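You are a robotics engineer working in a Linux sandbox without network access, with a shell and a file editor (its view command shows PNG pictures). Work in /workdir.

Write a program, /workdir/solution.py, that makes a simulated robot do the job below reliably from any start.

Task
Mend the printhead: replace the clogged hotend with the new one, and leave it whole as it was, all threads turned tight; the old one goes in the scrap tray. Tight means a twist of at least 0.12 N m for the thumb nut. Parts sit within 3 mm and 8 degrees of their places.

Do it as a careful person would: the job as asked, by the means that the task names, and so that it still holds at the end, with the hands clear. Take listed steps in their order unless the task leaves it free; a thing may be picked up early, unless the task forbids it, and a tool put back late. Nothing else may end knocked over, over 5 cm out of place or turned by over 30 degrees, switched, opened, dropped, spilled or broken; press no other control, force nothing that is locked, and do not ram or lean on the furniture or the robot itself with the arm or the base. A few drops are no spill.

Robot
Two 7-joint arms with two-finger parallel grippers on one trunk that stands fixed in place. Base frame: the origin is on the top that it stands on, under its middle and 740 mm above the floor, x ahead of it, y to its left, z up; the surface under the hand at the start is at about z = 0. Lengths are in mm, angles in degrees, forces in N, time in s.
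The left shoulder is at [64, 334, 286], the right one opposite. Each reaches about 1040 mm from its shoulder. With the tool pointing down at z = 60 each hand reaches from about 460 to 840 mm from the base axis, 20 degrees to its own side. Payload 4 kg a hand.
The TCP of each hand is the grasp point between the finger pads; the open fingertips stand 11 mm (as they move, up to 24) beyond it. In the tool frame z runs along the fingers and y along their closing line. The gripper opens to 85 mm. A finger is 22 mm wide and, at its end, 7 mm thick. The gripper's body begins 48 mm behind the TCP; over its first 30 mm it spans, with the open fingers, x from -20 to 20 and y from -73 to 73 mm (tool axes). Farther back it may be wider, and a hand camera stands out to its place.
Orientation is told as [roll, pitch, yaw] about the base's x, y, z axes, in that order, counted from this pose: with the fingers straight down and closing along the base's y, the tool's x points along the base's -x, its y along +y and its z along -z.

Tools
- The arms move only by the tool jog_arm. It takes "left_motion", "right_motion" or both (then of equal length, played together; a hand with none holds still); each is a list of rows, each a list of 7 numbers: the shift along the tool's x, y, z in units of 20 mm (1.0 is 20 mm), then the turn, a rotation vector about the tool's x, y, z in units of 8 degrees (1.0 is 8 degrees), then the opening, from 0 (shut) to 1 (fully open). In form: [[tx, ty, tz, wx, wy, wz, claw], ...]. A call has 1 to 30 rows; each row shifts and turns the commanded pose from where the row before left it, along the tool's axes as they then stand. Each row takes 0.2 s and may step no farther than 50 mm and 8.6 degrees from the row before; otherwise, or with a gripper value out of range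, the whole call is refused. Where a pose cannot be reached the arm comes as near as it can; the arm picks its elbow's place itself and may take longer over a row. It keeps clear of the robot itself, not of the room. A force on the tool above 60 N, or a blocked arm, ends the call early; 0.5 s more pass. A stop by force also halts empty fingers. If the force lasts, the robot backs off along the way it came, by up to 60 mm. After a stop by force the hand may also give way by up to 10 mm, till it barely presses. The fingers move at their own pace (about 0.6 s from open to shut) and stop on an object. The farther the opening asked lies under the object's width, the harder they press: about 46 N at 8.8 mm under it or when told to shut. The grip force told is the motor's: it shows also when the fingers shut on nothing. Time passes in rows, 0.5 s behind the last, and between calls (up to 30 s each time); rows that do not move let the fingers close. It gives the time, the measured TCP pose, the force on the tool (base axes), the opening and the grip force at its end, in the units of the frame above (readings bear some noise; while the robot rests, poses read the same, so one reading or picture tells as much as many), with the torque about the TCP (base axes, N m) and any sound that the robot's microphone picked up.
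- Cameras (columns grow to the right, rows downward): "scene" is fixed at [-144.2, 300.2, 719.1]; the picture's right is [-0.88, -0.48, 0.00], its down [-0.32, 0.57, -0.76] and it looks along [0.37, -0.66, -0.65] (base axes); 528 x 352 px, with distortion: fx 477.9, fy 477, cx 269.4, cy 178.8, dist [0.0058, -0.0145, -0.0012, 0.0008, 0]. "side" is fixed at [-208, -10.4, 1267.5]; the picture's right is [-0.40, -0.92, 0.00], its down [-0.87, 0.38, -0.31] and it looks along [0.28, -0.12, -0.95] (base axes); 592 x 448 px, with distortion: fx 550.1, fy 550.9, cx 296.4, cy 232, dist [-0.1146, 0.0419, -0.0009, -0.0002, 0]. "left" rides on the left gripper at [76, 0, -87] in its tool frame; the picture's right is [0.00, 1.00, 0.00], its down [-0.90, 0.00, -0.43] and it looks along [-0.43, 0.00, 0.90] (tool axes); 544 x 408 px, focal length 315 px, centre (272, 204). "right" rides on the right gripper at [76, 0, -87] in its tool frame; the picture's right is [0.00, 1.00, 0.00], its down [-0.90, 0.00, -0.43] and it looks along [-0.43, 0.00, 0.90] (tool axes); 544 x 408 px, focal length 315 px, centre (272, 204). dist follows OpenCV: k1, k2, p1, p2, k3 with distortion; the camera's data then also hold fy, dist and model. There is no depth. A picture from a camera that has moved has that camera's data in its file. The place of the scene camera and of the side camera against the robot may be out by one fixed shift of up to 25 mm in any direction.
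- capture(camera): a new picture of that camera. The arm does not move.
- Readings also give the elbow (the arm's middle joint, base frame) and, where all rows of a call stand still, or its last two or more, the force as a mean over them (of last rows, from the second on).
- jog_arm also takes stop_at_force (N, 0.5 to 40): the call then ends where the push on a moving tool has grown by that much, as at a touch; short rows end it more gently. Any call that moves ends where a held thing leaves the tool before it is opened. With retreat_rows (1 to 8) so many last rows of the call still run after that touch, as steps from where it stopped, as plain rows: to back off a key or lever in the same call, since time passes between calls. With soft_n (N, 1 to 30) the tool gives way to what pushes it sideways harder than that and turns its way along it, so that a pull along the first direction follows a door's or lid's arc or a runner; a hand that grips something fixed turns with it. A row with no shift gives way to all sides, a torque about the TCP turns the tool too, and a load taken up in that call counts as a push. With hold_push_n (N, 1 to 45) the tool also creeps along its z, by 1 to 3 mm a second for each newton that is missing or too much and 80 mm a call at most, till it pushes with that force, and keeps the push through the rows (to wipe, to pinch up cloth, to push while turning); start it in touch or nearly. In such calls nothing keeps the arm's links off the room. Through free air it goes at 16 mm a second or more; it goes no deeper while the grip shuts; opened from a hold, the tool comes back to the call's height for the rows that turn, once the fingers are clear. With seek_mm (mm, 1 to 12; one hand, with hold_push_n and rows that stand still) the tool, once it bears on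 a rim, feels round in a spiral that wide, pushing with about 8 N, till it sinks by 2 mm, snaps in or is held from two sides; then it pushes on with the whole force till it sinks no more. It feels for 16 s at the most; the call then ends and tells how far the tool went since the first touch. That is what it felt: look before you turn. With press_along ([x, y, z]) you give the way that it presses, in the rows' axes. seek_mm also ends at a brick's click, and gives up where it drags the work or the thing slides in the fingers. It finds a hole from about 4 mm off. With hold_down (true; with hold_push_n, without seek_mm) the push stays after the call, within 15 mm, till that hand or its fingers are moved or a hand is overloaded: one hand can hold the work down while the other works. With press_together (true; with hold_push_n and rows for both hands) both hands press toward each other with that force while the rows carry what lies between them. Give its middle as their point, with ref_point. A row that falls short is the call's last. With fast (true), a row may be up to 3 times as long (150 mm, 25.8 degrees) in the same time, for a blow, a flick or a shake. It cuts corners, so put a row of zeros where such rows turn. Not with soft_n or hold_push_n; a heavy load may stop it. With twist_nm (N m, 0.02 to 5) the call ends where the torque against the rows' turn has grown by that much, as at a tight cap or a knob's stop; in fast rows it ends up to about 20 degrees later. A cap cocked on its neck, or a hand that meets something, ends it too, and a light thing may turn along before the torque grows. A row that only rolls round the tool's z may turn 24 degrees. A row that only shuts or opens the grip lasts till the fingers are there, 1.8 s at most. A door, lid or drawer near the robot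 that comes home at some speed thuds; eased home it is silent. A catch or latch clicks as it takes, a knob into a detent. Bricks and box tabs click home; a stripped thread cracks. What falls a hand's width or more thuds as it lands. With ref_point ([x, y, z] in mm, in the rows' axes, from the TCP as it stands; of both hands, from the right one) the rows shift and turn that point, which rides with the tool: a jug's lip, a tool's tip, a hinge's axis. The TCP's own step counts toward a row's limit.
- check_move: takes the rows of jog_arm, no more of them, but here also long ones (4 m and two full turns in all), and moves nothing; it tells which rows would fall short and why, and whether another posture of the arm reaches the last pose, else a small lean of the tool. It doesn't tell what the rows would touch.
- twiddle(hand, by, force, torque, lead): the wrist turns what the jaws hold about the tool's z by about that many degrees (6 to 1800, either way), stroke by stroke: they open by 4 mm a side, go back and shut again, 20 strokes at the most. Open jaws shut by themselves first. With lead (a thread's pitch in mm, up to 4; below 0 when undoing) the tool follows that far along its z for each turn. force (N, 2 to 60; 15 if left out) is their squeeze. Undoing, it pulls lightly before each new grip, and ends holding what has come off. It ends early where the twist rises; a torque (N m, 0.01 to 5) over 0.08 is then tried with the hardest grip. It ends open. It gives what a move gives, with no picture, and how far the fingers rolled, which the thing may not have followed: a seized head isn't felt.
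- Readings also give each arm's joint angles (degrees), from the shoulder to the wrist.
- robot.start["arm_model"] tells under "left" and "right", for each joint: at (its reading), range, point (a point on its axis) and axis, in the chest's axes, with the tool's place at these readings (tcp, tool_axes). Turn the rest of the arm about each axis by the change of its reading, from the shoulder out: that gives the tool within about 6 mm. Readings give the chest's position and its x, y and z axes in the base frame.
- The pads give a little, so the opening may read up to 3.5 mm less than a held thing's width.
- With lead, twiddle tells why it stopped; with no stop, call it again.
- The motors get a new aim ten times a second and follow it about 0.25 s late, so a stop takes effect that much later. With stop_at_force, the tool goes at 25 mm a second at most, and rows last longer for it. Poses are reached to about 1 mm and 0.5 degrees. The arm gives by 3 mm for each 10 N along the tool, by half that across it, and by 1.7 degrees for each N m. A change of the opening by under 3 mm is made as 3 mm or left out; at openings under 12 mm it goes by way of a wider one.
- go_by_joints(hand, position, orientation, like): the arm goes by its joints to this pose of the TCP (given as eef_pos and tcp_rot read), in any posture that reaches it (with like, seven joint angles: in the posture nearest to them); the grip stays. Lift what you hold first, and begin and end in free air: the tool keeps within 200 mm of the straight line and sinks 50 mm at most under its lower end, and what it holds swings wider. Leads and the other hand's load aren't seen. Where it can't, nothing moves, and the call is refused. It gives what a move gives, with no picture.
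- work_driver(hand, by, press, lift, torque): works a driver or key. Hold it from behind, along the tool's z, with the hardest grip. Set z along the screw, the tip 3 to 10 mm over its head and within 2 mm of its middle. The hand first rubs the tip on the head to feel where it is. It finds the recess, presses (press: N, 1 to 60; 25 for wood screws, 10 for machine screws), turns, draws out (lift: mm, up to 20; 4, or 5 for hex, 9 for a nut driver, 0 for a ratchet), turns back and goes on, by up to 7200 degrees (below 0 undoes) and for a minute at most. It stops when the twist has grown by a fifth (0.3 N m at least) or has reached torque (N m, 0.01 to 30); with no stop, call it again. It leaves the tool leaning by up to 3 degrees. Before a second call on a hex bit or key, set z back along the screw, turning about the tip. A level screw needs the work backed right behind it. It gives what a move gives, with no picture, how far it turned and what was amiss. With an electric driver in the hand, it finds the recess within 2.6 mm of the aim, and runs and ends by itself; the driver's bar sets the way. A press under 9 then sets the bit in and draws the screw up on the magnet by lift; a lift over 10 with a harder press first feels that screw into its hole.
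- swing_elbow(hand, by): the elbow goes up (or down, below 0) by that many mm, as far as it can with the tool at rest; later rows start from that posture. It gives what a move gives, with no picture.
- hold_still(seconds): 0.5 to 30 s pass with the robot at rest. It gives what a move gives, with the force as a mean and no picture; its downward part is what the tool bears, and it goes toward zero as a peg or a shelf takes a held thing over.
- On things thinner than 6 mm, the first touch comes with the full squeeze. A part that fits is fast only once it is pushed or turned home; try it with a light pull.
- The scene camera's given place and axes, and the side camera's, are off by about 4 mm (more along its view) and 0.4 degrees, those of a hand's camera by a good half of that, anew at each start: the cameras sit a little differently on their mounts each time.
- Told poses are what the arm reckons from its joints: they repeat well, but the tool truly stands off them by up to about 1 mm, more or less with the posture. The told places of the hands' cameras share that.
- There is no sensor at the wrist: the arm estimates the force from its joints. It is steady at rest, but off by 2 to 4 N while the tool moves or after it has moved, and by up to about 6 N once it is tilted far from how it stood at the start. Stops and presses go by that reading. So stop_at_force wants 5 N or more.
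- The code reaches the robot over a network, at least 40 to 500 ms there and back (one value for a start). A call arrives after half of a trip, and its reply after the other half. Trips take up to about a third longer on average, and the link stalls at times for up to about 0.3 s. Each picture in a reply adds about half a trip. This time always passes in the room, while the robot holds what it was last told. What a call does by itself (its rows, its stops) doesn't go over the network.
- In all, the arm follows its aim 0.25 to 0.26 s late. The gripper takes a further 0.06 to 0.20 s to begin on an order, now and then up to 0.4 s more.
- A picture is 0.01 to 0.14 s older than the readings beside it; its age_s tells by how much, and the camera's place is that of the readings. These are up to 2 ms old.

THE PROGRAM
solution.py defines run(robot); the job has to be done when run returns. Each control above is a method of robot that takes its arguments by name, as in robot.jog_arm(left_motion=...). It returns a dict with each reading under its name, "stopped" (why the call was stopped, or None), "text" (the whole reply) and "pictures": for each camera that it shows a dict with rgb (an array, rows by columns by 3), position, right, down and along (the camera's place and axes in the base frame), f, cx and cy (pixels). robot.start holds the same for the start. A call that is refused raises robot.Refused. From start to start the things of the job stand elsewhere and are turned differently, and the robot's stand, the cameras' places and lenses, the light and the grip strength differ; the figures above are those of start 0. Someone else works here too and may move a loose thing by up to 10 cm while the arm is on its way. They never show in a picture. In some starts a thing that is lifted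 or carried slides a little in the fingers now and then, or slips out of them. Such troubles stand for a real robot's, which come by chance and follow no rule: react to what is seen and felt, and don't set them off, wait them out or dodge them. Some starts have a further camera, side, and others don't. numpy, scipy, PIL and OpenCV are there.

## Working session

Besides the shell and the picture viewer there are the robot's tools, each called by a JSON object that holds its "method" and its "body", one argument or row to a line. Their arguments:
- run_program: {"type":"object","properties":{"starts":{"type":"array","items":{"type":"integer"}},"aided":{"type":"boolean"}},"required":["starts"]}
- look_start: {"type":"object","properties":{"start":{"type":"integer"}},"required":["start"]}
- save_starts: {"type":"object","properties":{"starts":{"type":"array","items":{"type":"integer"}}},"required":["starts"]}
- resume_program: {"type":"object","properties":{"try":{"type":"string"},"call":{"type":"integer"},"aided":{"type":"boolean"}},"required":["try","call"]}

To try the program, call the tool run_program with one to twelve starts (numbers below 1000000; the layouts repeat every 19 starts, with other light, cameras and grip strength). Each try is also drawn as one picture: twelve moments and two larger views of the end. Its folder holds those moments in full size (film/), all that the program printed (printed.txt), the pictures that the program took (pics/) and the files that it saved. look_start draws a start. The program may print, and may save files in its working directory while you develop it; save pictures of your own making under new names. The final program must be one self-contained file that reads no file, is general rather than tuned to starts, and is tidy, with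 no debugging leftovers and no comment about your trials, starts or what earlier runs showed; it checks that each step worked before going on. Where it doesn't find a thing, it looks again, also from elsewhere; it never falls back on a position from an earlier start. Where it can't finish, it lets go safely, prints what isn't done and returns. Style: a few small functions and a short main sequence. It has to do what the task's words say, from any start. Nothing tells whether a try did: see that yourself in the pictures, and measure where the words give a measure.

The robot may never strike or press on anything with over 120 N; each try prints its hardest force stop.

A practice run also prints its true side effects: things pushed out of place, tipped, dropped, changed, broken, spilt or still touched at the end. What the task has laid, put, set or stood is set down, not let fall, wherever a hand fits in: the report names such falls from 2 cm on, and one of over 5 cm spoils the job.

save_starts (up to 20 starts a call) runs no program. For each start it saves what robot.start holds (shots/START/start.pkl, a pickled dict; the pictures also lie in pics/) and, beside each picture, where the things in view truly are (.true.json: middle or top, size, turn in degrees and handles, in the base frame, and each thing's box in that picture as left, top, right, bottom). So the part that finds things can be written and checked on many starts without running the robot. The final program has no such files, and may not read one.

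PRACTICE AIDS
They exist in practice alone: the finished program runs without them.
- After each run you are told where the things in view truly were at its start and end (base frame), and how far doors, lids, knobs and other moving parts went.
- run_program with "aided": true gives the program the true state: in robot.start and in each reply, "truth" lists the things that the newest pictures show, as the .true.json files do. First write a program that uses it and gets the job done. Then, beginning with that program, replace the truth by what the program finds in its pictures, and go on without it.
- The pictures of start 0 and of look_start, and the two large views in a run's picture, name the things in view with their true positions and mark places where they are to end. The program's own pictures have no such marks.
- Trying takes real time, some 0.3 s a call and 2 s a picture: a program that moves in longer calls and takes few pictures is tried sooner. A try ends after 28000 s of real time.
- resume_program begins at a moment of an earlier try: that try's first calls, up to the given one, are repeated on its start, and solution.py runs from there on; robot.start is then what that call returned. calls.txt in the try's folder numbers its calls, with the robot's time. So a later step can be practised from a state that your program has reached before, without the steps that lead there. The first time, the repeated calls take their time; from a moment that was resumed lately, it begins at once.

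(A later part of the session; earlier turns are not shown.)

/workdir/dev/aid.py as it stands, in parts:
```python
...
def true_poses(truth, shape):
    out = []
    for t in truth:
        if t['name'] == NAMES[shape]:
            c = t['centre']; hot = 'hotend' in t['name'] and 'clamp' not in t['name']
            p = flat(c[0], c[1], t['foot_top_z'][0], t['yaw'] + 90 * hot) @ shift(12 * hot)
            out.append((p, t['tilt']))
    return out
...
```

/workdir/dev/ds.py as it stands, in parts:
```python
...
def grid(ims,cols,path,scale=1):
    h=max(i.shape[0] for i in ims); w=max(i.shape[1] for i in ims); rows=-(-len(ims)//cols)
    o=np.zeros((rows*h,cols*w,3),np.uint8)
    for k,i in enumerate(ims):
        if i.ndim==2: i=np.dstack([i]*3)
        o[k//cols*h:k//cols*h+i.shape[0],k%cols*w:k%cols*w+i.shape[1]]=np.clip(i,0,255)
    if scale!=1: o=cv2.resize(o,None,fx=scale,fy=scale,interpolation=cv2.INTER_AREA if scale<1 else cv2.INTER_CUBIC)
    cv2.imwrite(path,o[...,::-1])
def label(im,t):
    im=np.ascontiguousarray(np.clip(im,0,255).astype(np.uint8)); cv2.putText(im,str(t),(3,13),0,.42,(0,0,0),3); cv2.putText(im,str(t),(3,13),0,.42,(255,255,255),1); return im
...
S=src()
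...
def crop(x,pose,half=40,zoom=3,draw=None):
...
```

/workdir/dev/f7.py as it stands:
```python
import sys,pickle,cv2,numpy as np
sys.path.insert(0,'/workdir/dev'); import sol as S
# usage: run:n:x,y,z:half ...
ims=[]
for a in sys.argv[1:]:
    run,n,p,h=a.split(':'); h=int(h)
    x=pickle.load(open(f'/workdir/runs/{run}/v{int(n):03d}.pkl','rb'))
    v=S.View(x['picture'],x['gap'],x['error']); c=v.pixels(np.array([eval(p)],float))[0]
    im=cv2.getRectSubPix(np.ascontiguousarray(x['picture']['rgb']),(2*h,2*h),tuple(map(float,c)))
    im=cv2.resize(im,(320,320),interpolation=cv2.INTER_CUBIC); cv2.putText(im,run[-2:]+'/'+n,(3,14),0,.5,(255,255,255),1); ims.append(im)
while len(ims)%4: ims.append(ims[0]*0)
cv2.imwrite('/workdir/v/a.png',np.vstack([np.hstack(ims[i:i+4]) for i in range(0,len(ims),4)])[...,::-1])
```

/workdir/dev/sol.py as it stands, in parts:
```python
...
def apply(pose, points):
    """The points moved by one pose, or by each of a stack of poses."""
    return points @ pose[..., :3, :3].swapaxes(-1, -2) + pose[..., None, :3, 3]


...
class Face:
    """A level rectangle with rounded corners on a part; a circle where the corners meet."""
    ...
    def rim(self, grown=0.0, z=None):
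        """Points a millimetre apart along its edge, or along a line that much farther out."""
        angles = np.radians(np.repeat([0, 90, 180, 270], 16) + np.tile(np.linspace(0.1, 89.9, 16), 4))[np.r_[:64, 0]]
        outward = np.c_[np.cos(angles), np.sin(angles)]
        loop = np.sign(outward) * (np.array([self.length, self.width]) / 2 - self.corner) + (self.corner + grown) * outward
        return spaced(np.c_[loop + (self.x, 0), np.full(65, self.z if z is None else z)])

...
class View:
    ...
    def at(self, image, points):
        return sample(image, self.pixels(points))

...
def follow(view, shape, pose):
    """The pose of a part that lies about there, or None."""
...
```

{"method": "run_program", "body": {
  "starts": [58,91,71,69],
  "aided": true
}}

```text
start 58: the program ran to its end; ended at 648 s after 436 calls; force stops 0; side effects: none; picture: runs/017_start58/film.png
truly, at the start (base frame, mm): new hotend middle [80.0, -166.0, 7.0], turned -160.0 degrees; hotend clamp middle [120.0, -50.0, 52.0], turned -90.0 degrees; fan cover middle [120.0, -50.0, 61.0], turned -90.0 degrees; thumb nut middle [120.0, -16.0, 72.0], turned -90.0 degrees; thumb nut middle [120.0, -84.0, 72.0], turned -90.0 degrees; clogged hotend middle [108.0, -50.0, 43.0], turned -90.0 degrees; scrap top [186.0, -219.0, 4.0], turned -96.0 degrees; leaflet middle [364.0, -152.0, 133.0], turned -93.0 degrees; tape measure middle [470.0, 250.0, 33.0], turned 82.0 degrees
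truly, at the end (base frame, mm): new hotend middle [80.0, -166.0, 7.0], turned -160.0 degrees; hotend clamp middle [120.0, -49.0, 52.0], turned -91.0 degrees; fan cover middle [120.0, -49.0, 61.0], turned -91.0 degrees; thumb nut middle [120.0, -16.0, 72.0], turned -90.0 degrees; thumb nut middle [120.0, -84.0, 72.0], turned 116.0 degrees; clogged hotend middle [108.0, -49.0, 43.0], turned -90.0 degrees; scrap top [186.0, -219.0, 4.0], turned -96.0 degrees; scrap tray middle [186.0, -219.0, 11.0], turned -96.0 degrees; leaflet middle [364.0, -152.0, 133.0], turned -93.0 degrees; parts rest middle [13.0, 131.0, 6.0], turned -85.0 degrees
trying again: the right thumb nut did not catch its thread

start 91: the program ran to its end; ended at 238 s after 167 calls; force stops 0; side effects: none; picture: runs/017_start91/film.png
truly, at the start (base frame, mm): new hotend middle [-2.0, -231.0, 7.0], turned 163.0 degrees; fan cover middle [120.0, -50.0, 61.0], turned -90.0 degrees; thumb nut middle [120.0, -16.0, 72.0], turned -90.0 degrees; thumb nut middle [120.0, -84.0, 72.0], turned -90.0 degrees; scrap top [176.0, -289.0, 4.0], turned -79.0 degrees; leaflet middle [373.0, -25.0, 133.0], turned -98.0 degrees
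truly, at the end (base frame, mm): new hotend middle [-2.0, -231.0, 7.0], turned 163.0 degrees; fan cover middle [120.0, -50.0, 61.0], turned -89.0 degrees; thumb nut middle [120.0, -16.0, 72.0], turned -90.0 degrees; thumb nut middle [7.0, -151.0, 6.0], turned 106.0 degrees; clogged hotend middle [108.0, -50.0, 43.0], turned -90.0 degrees; scrap top [176.0, -289.0, 4.0], turned -79.0 degrees; parts rest middle [122.0, 154.0, 6.0], turned -54.0 degrees; leaflet middle [373.0, -25.0, 133.0], turned -98.0 degrees; tape measure middle [470.0, 250.0, 33.0], turned 82.0 degrees
Stopped: the right thumb nut is not in the fingers. Not done: flip; screw.

start 71: the program ran to its end; ended at 690 s after 499 calls; force stops 0; side effects: none; picture: runs/017_start71/film.png
truly, at the start (base frame, mm): new hotend middle [31.0, -541.0, 7.0], turned -134.0 degrees; fan cover middle [170.0, -300.0, 61.0], turned -90.0 degrees; thumb nut middle [170.0, -266.0, 72.0], turned -90.0 degrees; thumb nut middle [170.0, -334.0, 72.0], turned -90.0 degrees; clogged hotend middle [158.0, -300.0, 43.0], turned -90.0 degrees; scrap top [298.0, -440.0, 4.0], turned 113.0 degrees; leaflet middle [482.0, -350.0, 133.0], turned -89.0 degrees; scrap tray middle [298.0, -440.0, 11.0], turned 113.0 degrees; tape measure middle [520.0, 0.0, 33.0], turned 82.0 degrees; parts rest middle [259.0, -156.0, 6.0], turned -76.0 degrees
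truly, at the end (base frame, mm): new hotend middle [31.0, -541.0, 7.0], turned -134.0 degrees; fan cover middle [170.0, -300.0, 61.0], turned -89.0 degrees; thumb nut middle [170.0, -266.0, 72.0], turned -90.0 degrees; thumb nut middle [257.0, -61.0, 9.0], turned 61.0 degrees; clogged hotend middle [158.0, -300.0, 43.0], turned -89.0 degrees; scrap top [298.0, -440.0, 4.0], turned 113.0 degrees; black plug middle [170.0, 211.0, 6.0], turned -90.0 degrees; black lead middle [49.0, 235.0, 3.0]
trying again: the left arm was stopped (stopped in row 28 (left hand): the held thing left the tool; the commanded pose is now the measured one)
trying again: the right thumb nut is not in the fingers
trying again: the right thumb nut is not in the fingers
trying again: the right thumb nut is not in the fingers
trying again: the right thumb nut is not in the fingers
trying again: the right thumb nut is not in the fingers
trying again: the right thumb nut is not in the fingers
trying again: the right thumb nut is not in the fingers
trying again: the right thumb nut is not in the fingers
trying again: the right thumb nut is not in the fingers
Stopped: the right thumb nut could not be brought to its place. Not done: flip; screw.

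start 69: the program ran to its end; ended at 434 s after 272 calls; force stops 0; side effects: none; picture: runs/017_start69/film.png
truly, at the start (base frame, mm): new hotend middle [141.0, -564.0, 7.0], turned 17.0 degrees; fan cover middle [170.0, -300.0, 61.0], turned -90.0 degrees; thumb nut middle [170.0, -266.0, 72.0], turned -90.0 degrees; thumb nut middle [170.0, -334.0, 72.0], turned -90.0 degrees; clogged hotend middle [158.0, -300.0, 43.0], turned -90.0 degrees; scrap top [266.0, -465.0, 4.0], turned -47.0 degrees; tape measure middle [520.0, 0.0, 33.0], turned 82.0 degrees; leaflet middle [485.0, -326.0, 133.0], turned -88.0 degrees; scrap tray middle [266.0, -465.0, 11.0], turned -47.0 degrees; parts rest middle [183.0, -183.0, 6.0], turned -80.0 degrees
truly, at the end (base frame, mm): new hotend middle [141.0, -564.0, 7.0], turned 17.0 degrees; fan cover middle [170.0, -300.0, 61.0], turned -89.0 degrees; thumb nut middle [170.0, -266.0, 72.0], turned -90.0 degrees; thumb nut middle [154.0, -108.0, 6.0], turned 50.0 degrees; clogged hotend middle [158.0, -300.0, 43.0], turned -89.0 degrees; scrap top [266.0, -465.0, 4.0], turned -47.0 degrees; black plug middle [170.0, 259.0, 6.0], turned -90.0 degrees; black lead middle [49.0, 235.0, 3.0]
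Stopped: the right thumb nut is not in the fingers. Not done: flip; screw.
```

```bash
cd /workdir; for s in 91 69; do echo == $s; grep -v chk runs/017_start$s/log.txt | grep -B16 -m1 "!!" | cut -c1-210 | sed 's/ \+/ /g'; done; echo == 71; grep -v "chk\|jog" runs/017_start71/log.txt | grep -A14 -m1 "!!" | sed 's/new\[.*cover[^ ]*//' | cut -c1-200 | sed 's/ \+/ /g'; echo == 58;  grep -v "chk" runs/017_start58/log.txt | awk '/> turn_over/{n++} n==2' | grep -A26 "confirm" | sed -n 30,70p | cut -c1-150 | sed 's/ \+/ /g'
```

```text
== 91
 199.4 confirm right thumb nut (32.6 -144.0 0.0 y14.8 t0) moved 0.6 like 0.91 err [-1.1 -0.5 0. ] 0.0
 205.4 jog l 26 [20.8, -146.7, 125.0] [0.3, 54.8, -164.9] g 28.5 0.1 F [-0.5, 0.7, -0.6] T -0.35 q [101, 65, -37, 67, 60, 110, -158] 
 206.2 jog l 1 [21.1, -146.5, 124.7] [-0.1, 54.8, -165.3] g 28.5 0.1 F [-0.5, 0.7, -0.6] T -0.35 q [101, 65, -37, 67, 60, 110, -158] 
 207.3 jog l 3 [21.2, -147.1, 48.2] [-0.2, 55.0, -165.4] g 28.5 0.0 F [-0.2, 0.8, 0.2] T -0.25 q [102, 72, -33, 66, 61, 104, -161] 
 208.5 jog l 3 {'stop_at_force': 8} [21.1, -146.8, 36.3] [-0.2, 54.9, -165.4] g 28.5 0.0 F [-0.8, 0.4, 0.4] T -0.31 q [102, 73, -33, 66, 61, 103, -161] 
 210.2 jog l 6 {'stop_at_force': 7} [20.9, -147.2, 24.7] [-0.2, 54.9, -165.3] g 28.5 0.0 F [-1.0, -0.2, 0.8] T -0.1 q [102, 75, -33, 65, 61, 102, -162] 
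 211.4 jog l 1 [20.8, -147.2, 24.6] [-0.1, 54.9, -165.3] g 17.5 41.9 F [-0.9, 0.0, 1.0] T -0.13 q [102, 75, -33, 65, 61, 102, -162] 
 214.6 jog l 13 [50.9, -138.8, 52.1] [0.2, -35.2, -165.3] g 17.5 42.2 F [1.3, -0.3, -0.1] T -0.07 q [31, 71, -69, 103, 44, 41, -124] 
 215.8 jog l 3 {'stop_at_force': 8} [50.6, -139.2, 39.0] [0.1, -35.0, -165.2] g 17.5 41.8 F [0.8, 0.1, 1.5] T -0.12 q [31, 72, -67, 103, 45, 40, -123] 
 217.5 jog l 6 {'stop_at_force': 7} [51.9, -139.1, 27.1] [0.1, -35.0, -165.2] g 17.5 42.2 F [0.8, 1.2, 0.2] T 0.09 q [31, 73, -66, 103, 45, 39, -123] 
 218.5 jog l 1 [52.0, -139.1, 27.2] [0.1, -35.0, -165.3] g 28.5 0.0 F [0.8, 1.1, 0.4] T 0.09 q [31, 73, -66, 103, 45, 39, -123] 
 219.2 jog l 1 [51.2, -139.1, 52.6] [0.2, -34.9, -165.3] g 28.5 0.1 F [1.1, 0.0, -0.3] T -0.12 q [31, 71, -69, 103, 44, 41, -124] 
 222.6 jog l 12 [21.2, -147.0, 50.0] [-0.1, 54.9, -165.2] g 28.5 0.1 F [-1.3, 0.4, -0.2] T -0.15 q [102, 72, -34, 66, 61, 104, -161] 
 223.8 jog l 3 {'stop_at_force': 8} [21.3, -147.6, 37.1] [-0.2, 54.8, -165.4] g 28.5 0.1 F [-2.4, 2.1, 1.1] T -0.55 q [102, 73, -33, 66, 61, 103, -161] 
 225.6 jog l 6 {'stop_at_force': 7} [21.0, -147.5, 25.5] [-0.2, 54.8, -165.3] g 28.5 0.0 F [-1.3, 1.9, 0.9] T -0.29 q [102, 75, -33, 65, 61, 103, -162] 
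 226.6 jog l 1 [21.0, -147.3, 25.1] [-0.2, 54.8, -165.4] g 0.0 33.9 F [-1.2, -0.4, -0.3] T -0.17 q [102, 75, -33, 65, 61, 103, -162] 
 226.6 < turn_over !! the right thumb nut is not in the fingers | new[-2, -231, 7]/163/0 cover[120, -50, 61]/-89/0 nut[120, -16, 72]/-90/0 nut[7, -151, 6]/106/0 clo[108, -50, 43]/-90/0 tray[176, -289, 11]/-79/0
== 69
 397.4 confirm right thumb nut (179.0 -104.7 0.0 y0.2 t0) moved 1.2 like 1.00 err [-0.6 -1.1 0. ] 0.0
 402.2 jog l 9 [166.2, -105.4, 125.4] [0.0, 55.2, -179.6] g 28.5 0.0 F [0.6, 2.6, 0.9] T -0.34 q [95, 48, -19, 103, 65, 80, -156] 
 403.1 jog l 1 [166.7, -104.9, 125.1] [-0.2, 55.1, -179.7] g 28.5 0.2 F [0.2, 2.4, 1.0] T -0.35 q [95, 48, -19, 103, 65, 79, -156] 
 404.4 jog l 3 [166.4, -104.7, 49.0] [-0.2, 55.2, -179.7] g 28.5 0.1 F [0.4, 2.1, 1.4] T -0.24 q [95, 58, -19, 102, 69, 77, -164] 
 405.6 jog l 3 {'stop_at_force': 8} [167.0, -104.8, 36.2] [-0.1, 55.1, -179.7] g 28.5 0.1 F [1.4, 0.8, 2.8] T 0.06 q [96, 60, -18, 102, 70, 76, -165] 
 407.5 jog l 6 {'stop_at_force': 7} [167.2, -105.2, 23.9] [-0.2, 55.1, -179.8] g 28.5 0.1 F [0.5, 0.4, 2.5] T 0.06 q [96, 61, -18, 101, 71, 75, -166] 
 408.7 jog l 1 [167.2, -105.2, 24.1] [-0.1, 55.1, -179.7] g 18.1 38.3 F [0.5, 0.1, 2.8] T 0.06 q [96, 61, -18, 101, 71, 75, -166] 
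 411.9 jog l 12 [198.6, -104.5, 51.6] [0.1, -35.2, -179.8] g 18.1 38.8 F [-0.6, 2.8, 0.5] T 0.35 q [23, 71, -63, 85, 28, 64, -83] 
 413.2 jog l 3 {'stop_at_force': 8} [198.0, -104.8, 38.8] [0.0, -35.1, -179.8] g 18.1 38.7 F [-0.6, 1.3, 0.6] T 0.13 q [23, 72, -62, 85, 29, 63, -82] 
 415.0 jog l 6 {'stop_at_force': 7} [198.5, -105.0, 26.9] [0.0, -35.1, -179.8] g 18.1 38.8 F [0.3, 1.9, 1.2] T 0.38 q [23, 73, -61, 85, 29, 62, -82] 
 416.1 jog l 1 [198.4, -104.9, 27.0] [0.0, -35.1, -179.8] g 27.8 0.2 F [0.2, 1.9, 1.3] T 0.37 q [23, 73, -61, 85, 29, 62, -82] 
 416.9 jog l 1 [197.8, -104.3, 52.6] [0.0, -35.0, -179.7] g 27.8 0.1 F [-1.2, 0.6, -1.7] T -0.03 q [23, 70, -62, 86, 27, 64, -82] 
 419.9 jog l 11 [166.7, -105.1, 50.2] [0.4, 55.1, -179.4] g 27.8 0.1 F [1.8, 2.2, 0.0] T -0.19 q [96, 58, -18, 102, 69, 76, -164] 
 421.2 jog l 3 {'stop_at_force': 8} [166.7, -104.5, 37.0] [0.2, 55.1, -179.4] g 27.8 0.1 F [1.9, 2.1, 1.0] T -0.2 q [97, 59, -17, 102, 70, 75, -165] 
 423.1 jog l 6 {'stop_at_force': 7} [166.9, -104.5, 25.5] [0.2, 55.1, -179.4] g 27.8 0.1 F [0.8, 2.9, 0.9] T -0.29 q [97, 61, -17, 102, 70, 74, -166] 
 424.3 jog l 1 [166.9, -104.5, 25.4] [0.2, 55.1, -179.4] g 0.0 31.2 F [0.7, 2.5, 1.2] T -0.19 q [97, 61, -17, 102, 70, 74, -166] 
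 424.3 < turn_over !! the right thumb nut is not in the fingers | new[141, -564, 7]/17/0 cover[170, -300, 61]/-89/0 nut[170, -266, 72]/-90/0 nut[154, -108, 6]/50/0 clo[158, -300, 43]/-89/0 tray[266, -465, 11]/-
== 71
 412.5 < put !! the left arm was stopped (stopped in row 28 (left hand): the held thing left the tool; the commanded pose is now the measured one) | -300, 61]/-89/0 nut[170, -266, 72]/-90/0 nut[256, 
 412.5 > recover right thumb nut 
 412.5 > back_off 
 414.8 > search right thumb nut 
 423.0 pic 9 -300, 61]/-89/0 nut[170, -266, 72]/-90/0 nut[251, -82, 9]/39/90 clo[158, -300, 43]/-89/0 tray[298, -440, 11]/113/0
 428.5 pic 10 -300, 61]/-89/0 nut[170, -266, 72]/-90/0 nut[251, -82, 9]/39/90 clo[158, -300, 43]/-89/0 tray[298, -440, 11]/113/0
 428.5 spot right thumb nut True (249.3 -78.7 0.0 y180.0 t0) 2 err [0.7 3.7 0. ] 0.0 head (170.7 -299.0 0.0 y0.5 t0)
 428.5 > pick right thumb nut (0.0 0.0 26.1 y0.0 t0) (0.0 0.0 26.1 y0.0 t0) 
 435.2 pic 11 -300, 61]/-89/0 nut[170, -266, 72]/-90/0 nut[251, -82, 9]/39/90 clo[158, -300, 43]/-89/0 tray[298, -440, 11]/113/0
 435.2 confirm right thumb nut (250.2 -78.8 0.0 y180.0 t0) moved 1.0 like 0.80 err [1.4 2.9 0. ] 0.0
 444.0 < pick !! the right thumb nut is not in the fingers | -300, 61]/-89/0 nut[170, -266, 72]/-90/0 nut[249, -80, 9]/1/90 clo[158, -300, 43]/-89/0 tray[298, -440, 11]/113/0
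 444.0 > recover right thumb nut 
 444.0 > back_off 
 446.6 > search right thumb nut 
 456.0 pic 12 -300, 61]/-89/0 nut[170, -266, 72]/-90/0 nut[263, -80, 9]/-179/90 clo[158, -300, 43]/-89/0 tray[298, -440, 11]/113/0
== 58
 452.6 jog l 3 {'stop_at_force': 8} [146.1, 66.2, 38.5] [-0.2, -35.1, 165.2] g 17.7 39.0 F [-0.8, -1.1, -0.4] T -0.02 q [27, 50, -33, 114, 3, 48,
 454.5 jog l 6 {'stop_at_force': 7} [146.8, 66.3, 27.7] [-0.2, -35.1, 165.2] g 17.7 38.9 F [-1.2, -1.4, -0.2] T -0.04 q [27, 51, -32, 114, 4, 47,
 455.5 jog l 1 [146.9, 66.2, 27.6] [-0.2, -35.0, 165.2] g 28.5 0.1 F [-1.3, -1.5, 0.0] T -0.04 q [27, 51, -32, 114, 4, 47, -44] 
 456.4 jog l 1 [146.5, 66.1, 52.2] [-0.1, -34.9, 165.2] g 28.5 0.1 F [-0.4, -0.3, -0.2] T 0.03 q [27, 48, -34, 114, 2, 50, -44] 
 460.0 jog l 12 [116.1, 73.6, 51.0] [0.0, 55.1, 165.0] g 28.5 0.0 F [0.8, -2.6, -0.4] T 0.33 q [166, 63, 43, 140, 31, 17, -149] 
 461.2 jog l 3 {'stop_at_force': 8} [116.3, 73.8, 37.3] [-0.2, 55.0, 164.9] g 28.5 0.0 F [2.2, -2.4, -0.4] T 0.37 q [165, 65, 42, 139, 30, 16, -1
 463.1 jog l 6 {'stop_at_force': 7} [116.0, 74.1, 25.6] [-0.2, 54.9, 164.9] g 28.5 0.0 F [1.2, -1.2, -0.6] T 0.23 q [165, 68, 41, 139, 29, 14, -1
 464.4 jog l 1 [116.0, 74.1, 25.7] [-0.2, 54.9, 164.9] g 17.7 39.3 F [1.2, -1.5, -0.2] T 0.24 q [165, 68, 41, 139, 29, 14, -150] 
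 468.0 jog l 13 [147.3, 66.0, 53.9] [0.5, -34.9, 164.8] g 17.7 38.2 F [-1.5, -1.3, 0.9] T -0.07 q [28, 47, -31, 114, 0, 50, -41] 
 469.2 jog l 3 {'stop_at_force': 8} [147.0, 66.4, 40.1] [0.1, -35.1, 165.0] g 17.7 38.7 F [1.0, -0.4, -0.4] T 0.02 q [28, 49, -30, 114, 0, 48, -4
 471.1 jog l 6 {'stop_at_force': 7} [146.7, 66.4, 27.8] [0.1, -35.1, 165.0] g 17.7 38.9 F [-0.9, -0.6, 0.2] T 0.03 q [29, 50, -29, 114, 1, 46, -4
 472.2 jog l 1 [146.7, 66.5, 27.8] [0.1, -35.1, 165.0] g 27.6 0.1 F [-1.0, -0.7, 0.4] T 0.03 q [29, 50, -29, 114, 1, 46, -41] 
 473.0 jog l 1 [146.8, 66.5, 53.6] [0.1, -34.9, 165.1] g 27.6 0.2 F [-1.5, -2.1, -2.0] T -0.25 q [28, 47, -31, 114, 0, 50, -41] 
 473.0 < start_thread !! the right thumb nut did not catch its thread | new[80, -166, 7]/-160/0 clamp[120, -49, 53]/-91/0 cover[120, -49, 61]/-91/0 nu
 473.0 < run_down !! the right thumb nut did not catch its thread | new[80, -166, 7]/-160/0 clamp[120, -49, 53]/-91/0 cover[120, -49, 61]/-91/0 nut[12
 473.0 > recover right thumb nut 
 473.0 > back_off 
 474.3 jog l 3 [147.4, 66.2, 127.2] [0.2, -34.8, 165.0] g 27.6 0.0 F [-0.6, -1.9, -1.5] T -0.13 q [26, 37, -34, 112, -3, 61, -41] 
 474.3 > search right thumb nut 
--
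 491.4 confirm right thumb nut (131.4 70.6 0.0 y0.0 t0) moved 0.5 like 1.00 err [-0.5 -0.2 0. ] 0.0
 492.6 jog l 1 [130.9, 71.5, 124.4] [0.2, 0.1, 0.0] g 27.6 0.0 F [0.8, -0.8, -1.1] T 0.09 q [26, 25, -61, 131, 34, 40, 67] 
 496.8 jog l 18 {'stop_at_force': 8} [130.8, 71.1, 38.4] [0.2, 0.1, 0.0] g 27.6 0.1 F [-0.9, -0.5, 0.2] T 0.03 q [46, 35, -37, 137, 58, 24, 45] 
 498.7 jog l 6 {'stop_at_force': 7} [130.6, 70.9, 25.8] [0.2, 0.1, 0.1] g 27.6 0.1 F [-0.8, -1.0, -0.9] T 0.13 q [49, 36, -33, 138, 62, 21, 41] 
 499.9 jog l 1 [130.6, 71.0, 25.9] [0.2, 0.1, 0.1] g 18.0 39.1 F [-0.7, -1.0, -0.7] T 0.13 q [50, 36, -33, 138, 62, 21, 41] 
 504.6 jog l 20 {'stop_at_force': 9} [130.6, 70.7, 124.2] [0.2, 0.1, 0.1] g 18.0 38.7 F [-0.7, 1.0, -1.3] T -0.03 q [27, 25, -60, 131, 34, 40, 67
 505.5 jog l 1 {'stop_at_force': 8} [130.6, 70.7, 124.1] [0.2, 0.1, 0.1] g 18.0 39.2 F [-0.6, 1.1, -1.3] T -0.01 q [27, 25, -60, 131, 34, 40, 67]
 506.4 jog l 1 [130.6, 70.7, 124.1] [0.2, 0.1, 0.0] g 18.0 38.7 F [-0.6, 1.0, -1.3] T -0.02 q [27, 25, -60, 131, 34, 40, 67] 
 506.4 > put seat_places 
 508.6 jog l 5 [119.0, -83.6, 123.5] [0.4, 0.1, 0.1] g 18.0 38.5 F [0.2, 0.0, -1.8] T 0.01 q [47, 39, -52, 105, 37, 54, 62] 
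 509.4 jog l 1 [119.1, -83.8, 123.6] [0.2, 0.1, 0.1] g 18.0 39.3 F [0.2, -0.2, -1.4] T 0.01 q [47, 39, -52, 106, 37, 54, 62] 
 510.3 jog l 1 [119.4, -84.4, 126.1] [-0.2, -0.1, 0.1] g 18.0 38.9 F [-0.3, -0.7, -1.5] T 0.01 q [47, 38, -52, 106, 38, 54, 62] 
 510.3 > set_down (119.7 -83.9 97.6 y-179.9 t0) 
 511.8 jog l 4 {'stop_at_force': 8} [118.9, -83.4, 105.8] [-0.1, -0.1, 0.0] g 18.0 38.2 F [0.8, 0.2, -1.3] T 0.05 q [49, 40, -50, 107, 40, 51, 60
 513.8 jog l 6 {'stop_at_force': 7} [119.5, -83.5, 97.8] [-0.2, -0.1, 0.0] g 18.0 39.0 F [0.1, -2.2, 0.1] T 0.06 q [49, 41, -49, 108, 41, 50, 60]
 514.9 jog l 1 [119.5, -83.5, 97.7] [-0.2, -0.1, 0.0] g 27.6 0.2 F [-0.2, -2.7, -0.4] T 0.06 q [49, 41, -49, 108, 41, 50, 60] 
 515.7 jog l 1 [119.6, -84.6, 125.6] [-0.2, -0.1, 0.1] g 27.6 0.0 F [0.1, -1.6, -2.2] T 0.0 q [47, 38, -52, 106, 38, 53, 62] 
 516.8 jog l 1 [119.4, -84.4, 125.0] [-0.2, -0.1, 0.0] g 27.6 0.1 F [0.0, -1.6, -2.1] T -0.01 q [47, 39, -52, 106, 38, 53, 62] 
 516.8 pic 18 new[80, -166, 7]/-160/0 clamp[120, -49, 53]/-91/0 cover[120, -49, 61]/-91/0 nut[120, -16, 72]/-90/0 nut[120, -84, 77]/117/0 clo[108, 
 516.8 confirm right thumb nut (120.5 -84.0 71.8 y0.1 t0) moved 0.1 like 0.99 err [-0.2 -0.4 -0.2] 0.0
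 516.8 > run_down right thumb nut 
```

```bash
cd /workdir; grep -v chk runs/017_start71/log.txt | grep -B1 "< pick !!" | grep -v "^--" | sed 's/new\[.*72\]\/-90\/0//; s/clo\[.*//' | cut -c1-130 | sed 's/ \+/ /g'; grep " pic " runs/017_start71/log.txt | sed 's/new\[.*72\]\/-90\/0//; s/clo\[.*//' | tail -30 | awk '{printf "%s %s %s %s; ", $3,$4,$5,$6}'; python dev/f7.py 017_start71:9:251,-82,9:25 017_start71:10:251,-82,9:25 017_start71:11:251,-82,9:30 017_start71:14:263,-80,9:30
```

```text
 444.0 jog l 1 [250.0, -78.9, 27.2] [-0.1, 0.1, 0.1] g 11.2 40.0 F [-0.4, 2.7, 1.9] T 0.03 q [40, 49, -38, 104, 43, 42, 77] 
 444.0 < pick !! the right thumb nut is not in the fingers | nut[249, -80, 9]/1/90 
 476.3 jog l 1 [263.3, -78.1, 26.5] [-0.2, -0.4, 30.1] g 10.8 40.0 F [0.5, 1.5, 2.1] T 0.17 q [43, 47, -31, 103, 37, 40, 53]
 476.3 < pick !! the right thumb nut is not in the fingers | nut[267, -77, 9]/-150/90 
 506.5 jog l 1 [268.0, -75.2, 26.7] [-0.3, -0.3, 60.1] g 11.2 39.8 F [0.0, 2.0, 1.7] T -0.03 q [46, 45, -25, 103, 30, 37, 30
 506.5 < pick !! the right thumb nut is not in the fingers | nut[265, -80, 9]/-117/90 
 534.7 jog l 1 [267.1, -73.5, 26.9] [-0.2, -0.3, 89.8] g 11.2 40.4 F [0.6, 3.3, 1.3] T 0.03 q [50, 44, -19, 104, 23, 36, 6] 
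 534.7 < pick !! the right thumb nut is not in the fingers | nut[266, -72, 9]/-90/90 
 564.2 jog l 1 [267.6, -59.5, 26.7] [-0.1, -0.4, 120.2] g 10.8 39.9 F [-0.7, 2.1, 1.9] T 0.07 q [52, 42, -13, 106, 17, 33, -
 564.2 < pick !! the right thumb nut is not in the fingers | nut[267, -60, 9]/-60/90 
 592.7 jog l 1 [268.2, -58.9, 26.7] [-0.1, -0.2, 150.4] g 11.2 39.6 F [-1.4, 0.4, 2.2] T 0.1 q [55, 41, -8, 106, 10, 32, -41
 592.7 < pick !! the right thumb nut is not in the fingers | nut[270, -61, 9]/-29/90 
 622.1 jog l 1 [265.1, -59.8, 26.3] [0.0, 0.0, 179.8] g 11.2 39.3 F [0.9, 2.4, 1.8] T -0.18 q [59, 41, -3, 107, 4, 31, -65] 
 622.1 < pick !! the right thumb nut is not in the fingers | nut[262, -61, 9]/1/90 
 651.0 jog l 1 [258.4, -59.5, 27.0] [0.0, 0.0, -150.2] g 11.2 39.8 F [0.1, 2.5, 1.3] T 0.1 q [63, 40, 0, 108, -1, 31, -91] 
 651.0 < pick !! the right thumb nut is not in the fingers | nut[261, -59, 9]/30/90 
 681.5 jog l 1 [259.6, -56.8, 26.6] [-0.3, 0.0, -120.1] g 11.2 40.2 F [0.2, 2.4, 0.8] T -0.03 q [66, 40, 6, 108, -8, 31, -11
 681.5 < pick !! the right thumb nut is not in the fingers | nut[257, -61, 9]/60/90 
6   ; 7   ; 8   ; 9 nut[251, -82, 9]/39/90; 10 nut[251, -82, 9]/39/90; 11 nut[251, -82, 9]/39/90; 12 nut[263, -80, 9]/-179/90; 13 nut[263, -80, 9]/-179/90; 14 nut[263, -80, 9]/-179/90; 15 nut[267, -77, 9]/-150/90; 16 nut[267, -77, 9]/-150/90; 17 nut[267, -77, 9]/-150/90; 18 nut[267, -77, 9]/-119/90; 19 nut[267, -77, 9]/-119/90; 20 nut[267, -77, 9]/-119/90; 21 nut[266, -61, 9]/-90/90; 22 nut[266, -61, 9]/-90/90; 23 nut[266, -61, 9]/-90/90; 24 nut[267, -60, 9]/-60/90; 25 nut[267, -60, 9]/-60/90; 26 nut[267, -60, 9]/-60/90; 27 nut[267, -60, 9]/-29/90; 28 nut[267, -60, 9]/-29/90; 29 nut[267, -60, 9]/-29/90; 30 nut[259, -61, 9]/0/90; 31 nut[259, -61, 9]/0/90; 32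 nut[259, -61, 9]/0/90; 33 nut[259, -60, 9]/30/90; 34 nut[259, -60, 9]/30/90; 35 nut[259, -60, 9]/30/90; 
```

View /workdir/v/a.png

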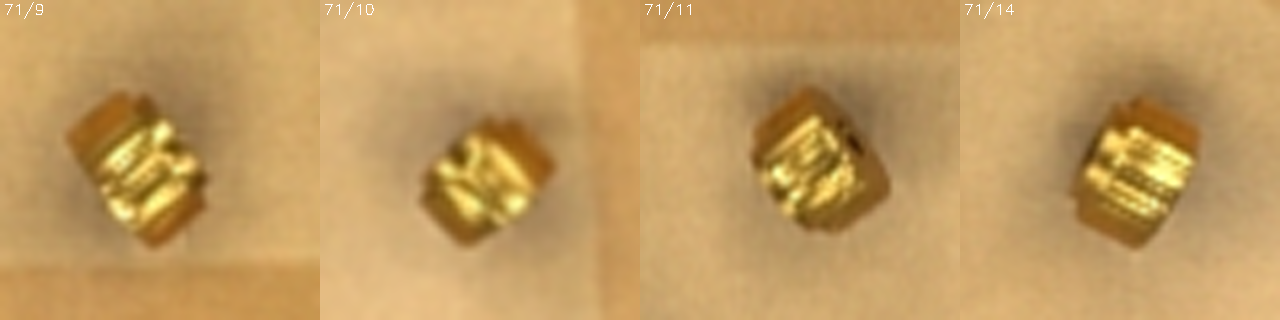

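```bash
cd /workdir; cat dev/ds.py dev/cases.py | head -60
```

```text
import sys, os, glob, pickle; sys.path.insert(0,'/workdir/dev')
import numpy as np, cv2
def load(run):
    return [pickle.load(open(f,'rb')) for f in sorted(glob.glob(f'/workdir/runs/{run}/v*.pkl'))]
RUNS=sorted(os.path.basename(os.path.dirname(f)) for f in glob.glob('/workdir/runs/*/v001.pkl'))
def grid(ims,cols,path,scale=1):
    h=max(i.shape[0] for i in ims); w=max(i.shape[1] for i in ims); rows=-(-len(ims)//cols)
    o=np.zeros((rows*h,cols*w,3),np.uint8)
    for k,i in enumerate(ims):
        if i.ndim==2: i=np.dstack([i]*3)
        o[k//cols*h:k//cols*h+i.shape[0],k%cols*w:k%cols*w+i.shape[1]]=np.clip(i,0,255)
    if scale!=1: o=cv2.resize(o,None,fx=scale,fy=scale,interpolation=cv2.INTER_AREA if scale<1 else cv2.INTER_CUBIC)
    cv2.imwrite(path,o[...,::-1])
def label(im,t):
    im=np.ascontiguousarray(np.clip(im,0,255).astype(np.uint8)); cv2.putText(im,str(t),(3,13),0,.42,(0,0,0),3); cv2.putText(im,str(t),(3,13),0,.42,(255,255,255),1); return im
def src():
    import types
    m=types.ModuleType('S'); sys.modules['S']=m
    code=''.join(open(f).read() for f in sorted(glob.glob('/workdir/src/*.py')))
    open('/workdir/v/S.py','w').write(code); exec(compile(code,'/workdir/v/S.py','exec'),m.__dict__); return m
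S=src()
np.set_printoptions(precision=2, suppress=True, linewidth=200)
NAMES = {S.NUT: 'thumb nut', S.COVER: 'fan cover', S.CLAMP: 'hotend clamp', S.NEW_HOTEND: 'new hotend', S.OLD_HOTEND: 'clogged hotend', S.TRAY: 'scrap tray'}
def true_poses(truth, shape):
    out = []
    for t in truth:
        if t['name'] == NAMES[shape]:
            c = t['centre']; hot = 'hotend' in t['name'] and 'clamp' not in t['name']
            p = S.flat(c[0], c[1], t['foot_top_z'][0], t['yaw'] + 90 * hot) @ S.shift(12 * hot)
            out.append((p, t['tilt']))
    return out
def errors(run,d=None):
    f=f'/workdir/v/err_{run}.pkl'
    if not os.path.exists(f):
        d=d or load(run); V=[S.View(x['picture'],x['gap'],np.zeros(3)) for x in d[:5]]
        pickle.dump(dict(right=S.camera_error(V[:2]),left=S.camera_error(V[2:5])),open(f,'wb'))
    return pickle.load(open(f,'rb'))
class Rec(dict):
    last=None
    def __missing__(x,k):
        if k!='view': raise KeyError(k)
        if Rec.last is None or Rec.last[0] is not x: Rec.last=(x,S.View(x['picture'],x['gap'],x['err']))
        return Rec.last[1]
def views(run):
    d=[Rec(x) for x in load(run)]; e=errors(run,d)
    for x in d: x['err']=e[x['side']]; x['truth']=x['picture'].get('truth',[]); x['n']=x['picture']['n']; x['run']=run
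    return d
def crop(x,pose,half=40,zoom=3,draw=None):
    v=x['view']; c=v.pixels(pose[:3,3]+[0,0,6]); 
    if not (10<c[0]<534 and 10<c[1]<390): return None
    M=np.array([[zoom,0,zoom*(half-c[0])],[0,zoom,zoom*(half-c[1])]],np.float32)
    im=cv2.warpAffine(x['picture']['rgb'],M,(2*half*zoom,)*2,flags=cv2.INTER_CUBIC)
    for P,col in draw or []:
        for p in v.pixels(P): cv2.circle(im,tuple(int(round(q*4)) for q in M@[*p,1]),3,col,-1,shift=2)
    return im
import sys,time; sys.path.insert(0,'/workdir/dev')
from ds import *
import random; random.seed(1)
D=[x for r in RUNS for x in views(r)]
SH={'left thumb nut':S.NUT,'right thumb nut':S.NUT,'fan cover':S.COVER,'hotend clamp':S.CLAMP,'clogged hotend':S.OLD_HOTEND,'new hotend':S.NEW_HOTEND,'scrap tray':S.TRAY}
```

```bash
cd /workdir; cat > dev/f8.py <<'E'
from cases import *
def ratio(v,pose):
    grey=v.rgb.mean(2)
    hole,ring=(v.at(grey,S.apply(pose,S.Face(2*r,2*r,11,r).rim())) for r in (1.3,5))
    return np.median(hole)/np.median(ring)
R=[];ims=[]
for x in D:
    if x['held'] or x['gap']>40: continue
    for p,tilt in true_poses(x['truth'],S.NUT):
        if p[2,3]>5 or S.norm((x['tcp'][:3,3]-p[:3,3])[:2])>30: continue
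        g=S.flat(*p[:2,3],0,0); q=S.follow(x['view'],S.NUT,g)
        if q is None: print('none',x['run'],x['n'],tilt); continue
        r=ratio(x['view'],q); R.append((r,tilt,x['run'],x['n']))
        ims.append((r,tilt,label(crop(x,q,20,4),'%.2f %d'%(r,tilt))))
flat=np.array([r[0] for r in R if abs(r[1]-90)>45]); side=np.array([r[0] for r in R if abs(r[1]-90)<=45])
print(len(flat),np.percentile(flat,[0,50,90,99,100]),len(side),np.sort(side))
ims.sort(key=lambda t:-t[0]); grid([i[2] for i in ims[:32]],8,'/workdir/v/a.png')
E
cd dev; python f8.py
```

```text
156 [0.06 0.16 0.26 0.4  0.42] 9 [0.71 0.79 0.85 0.95 1.32 1.35 1.41 1.65 1.88]
```

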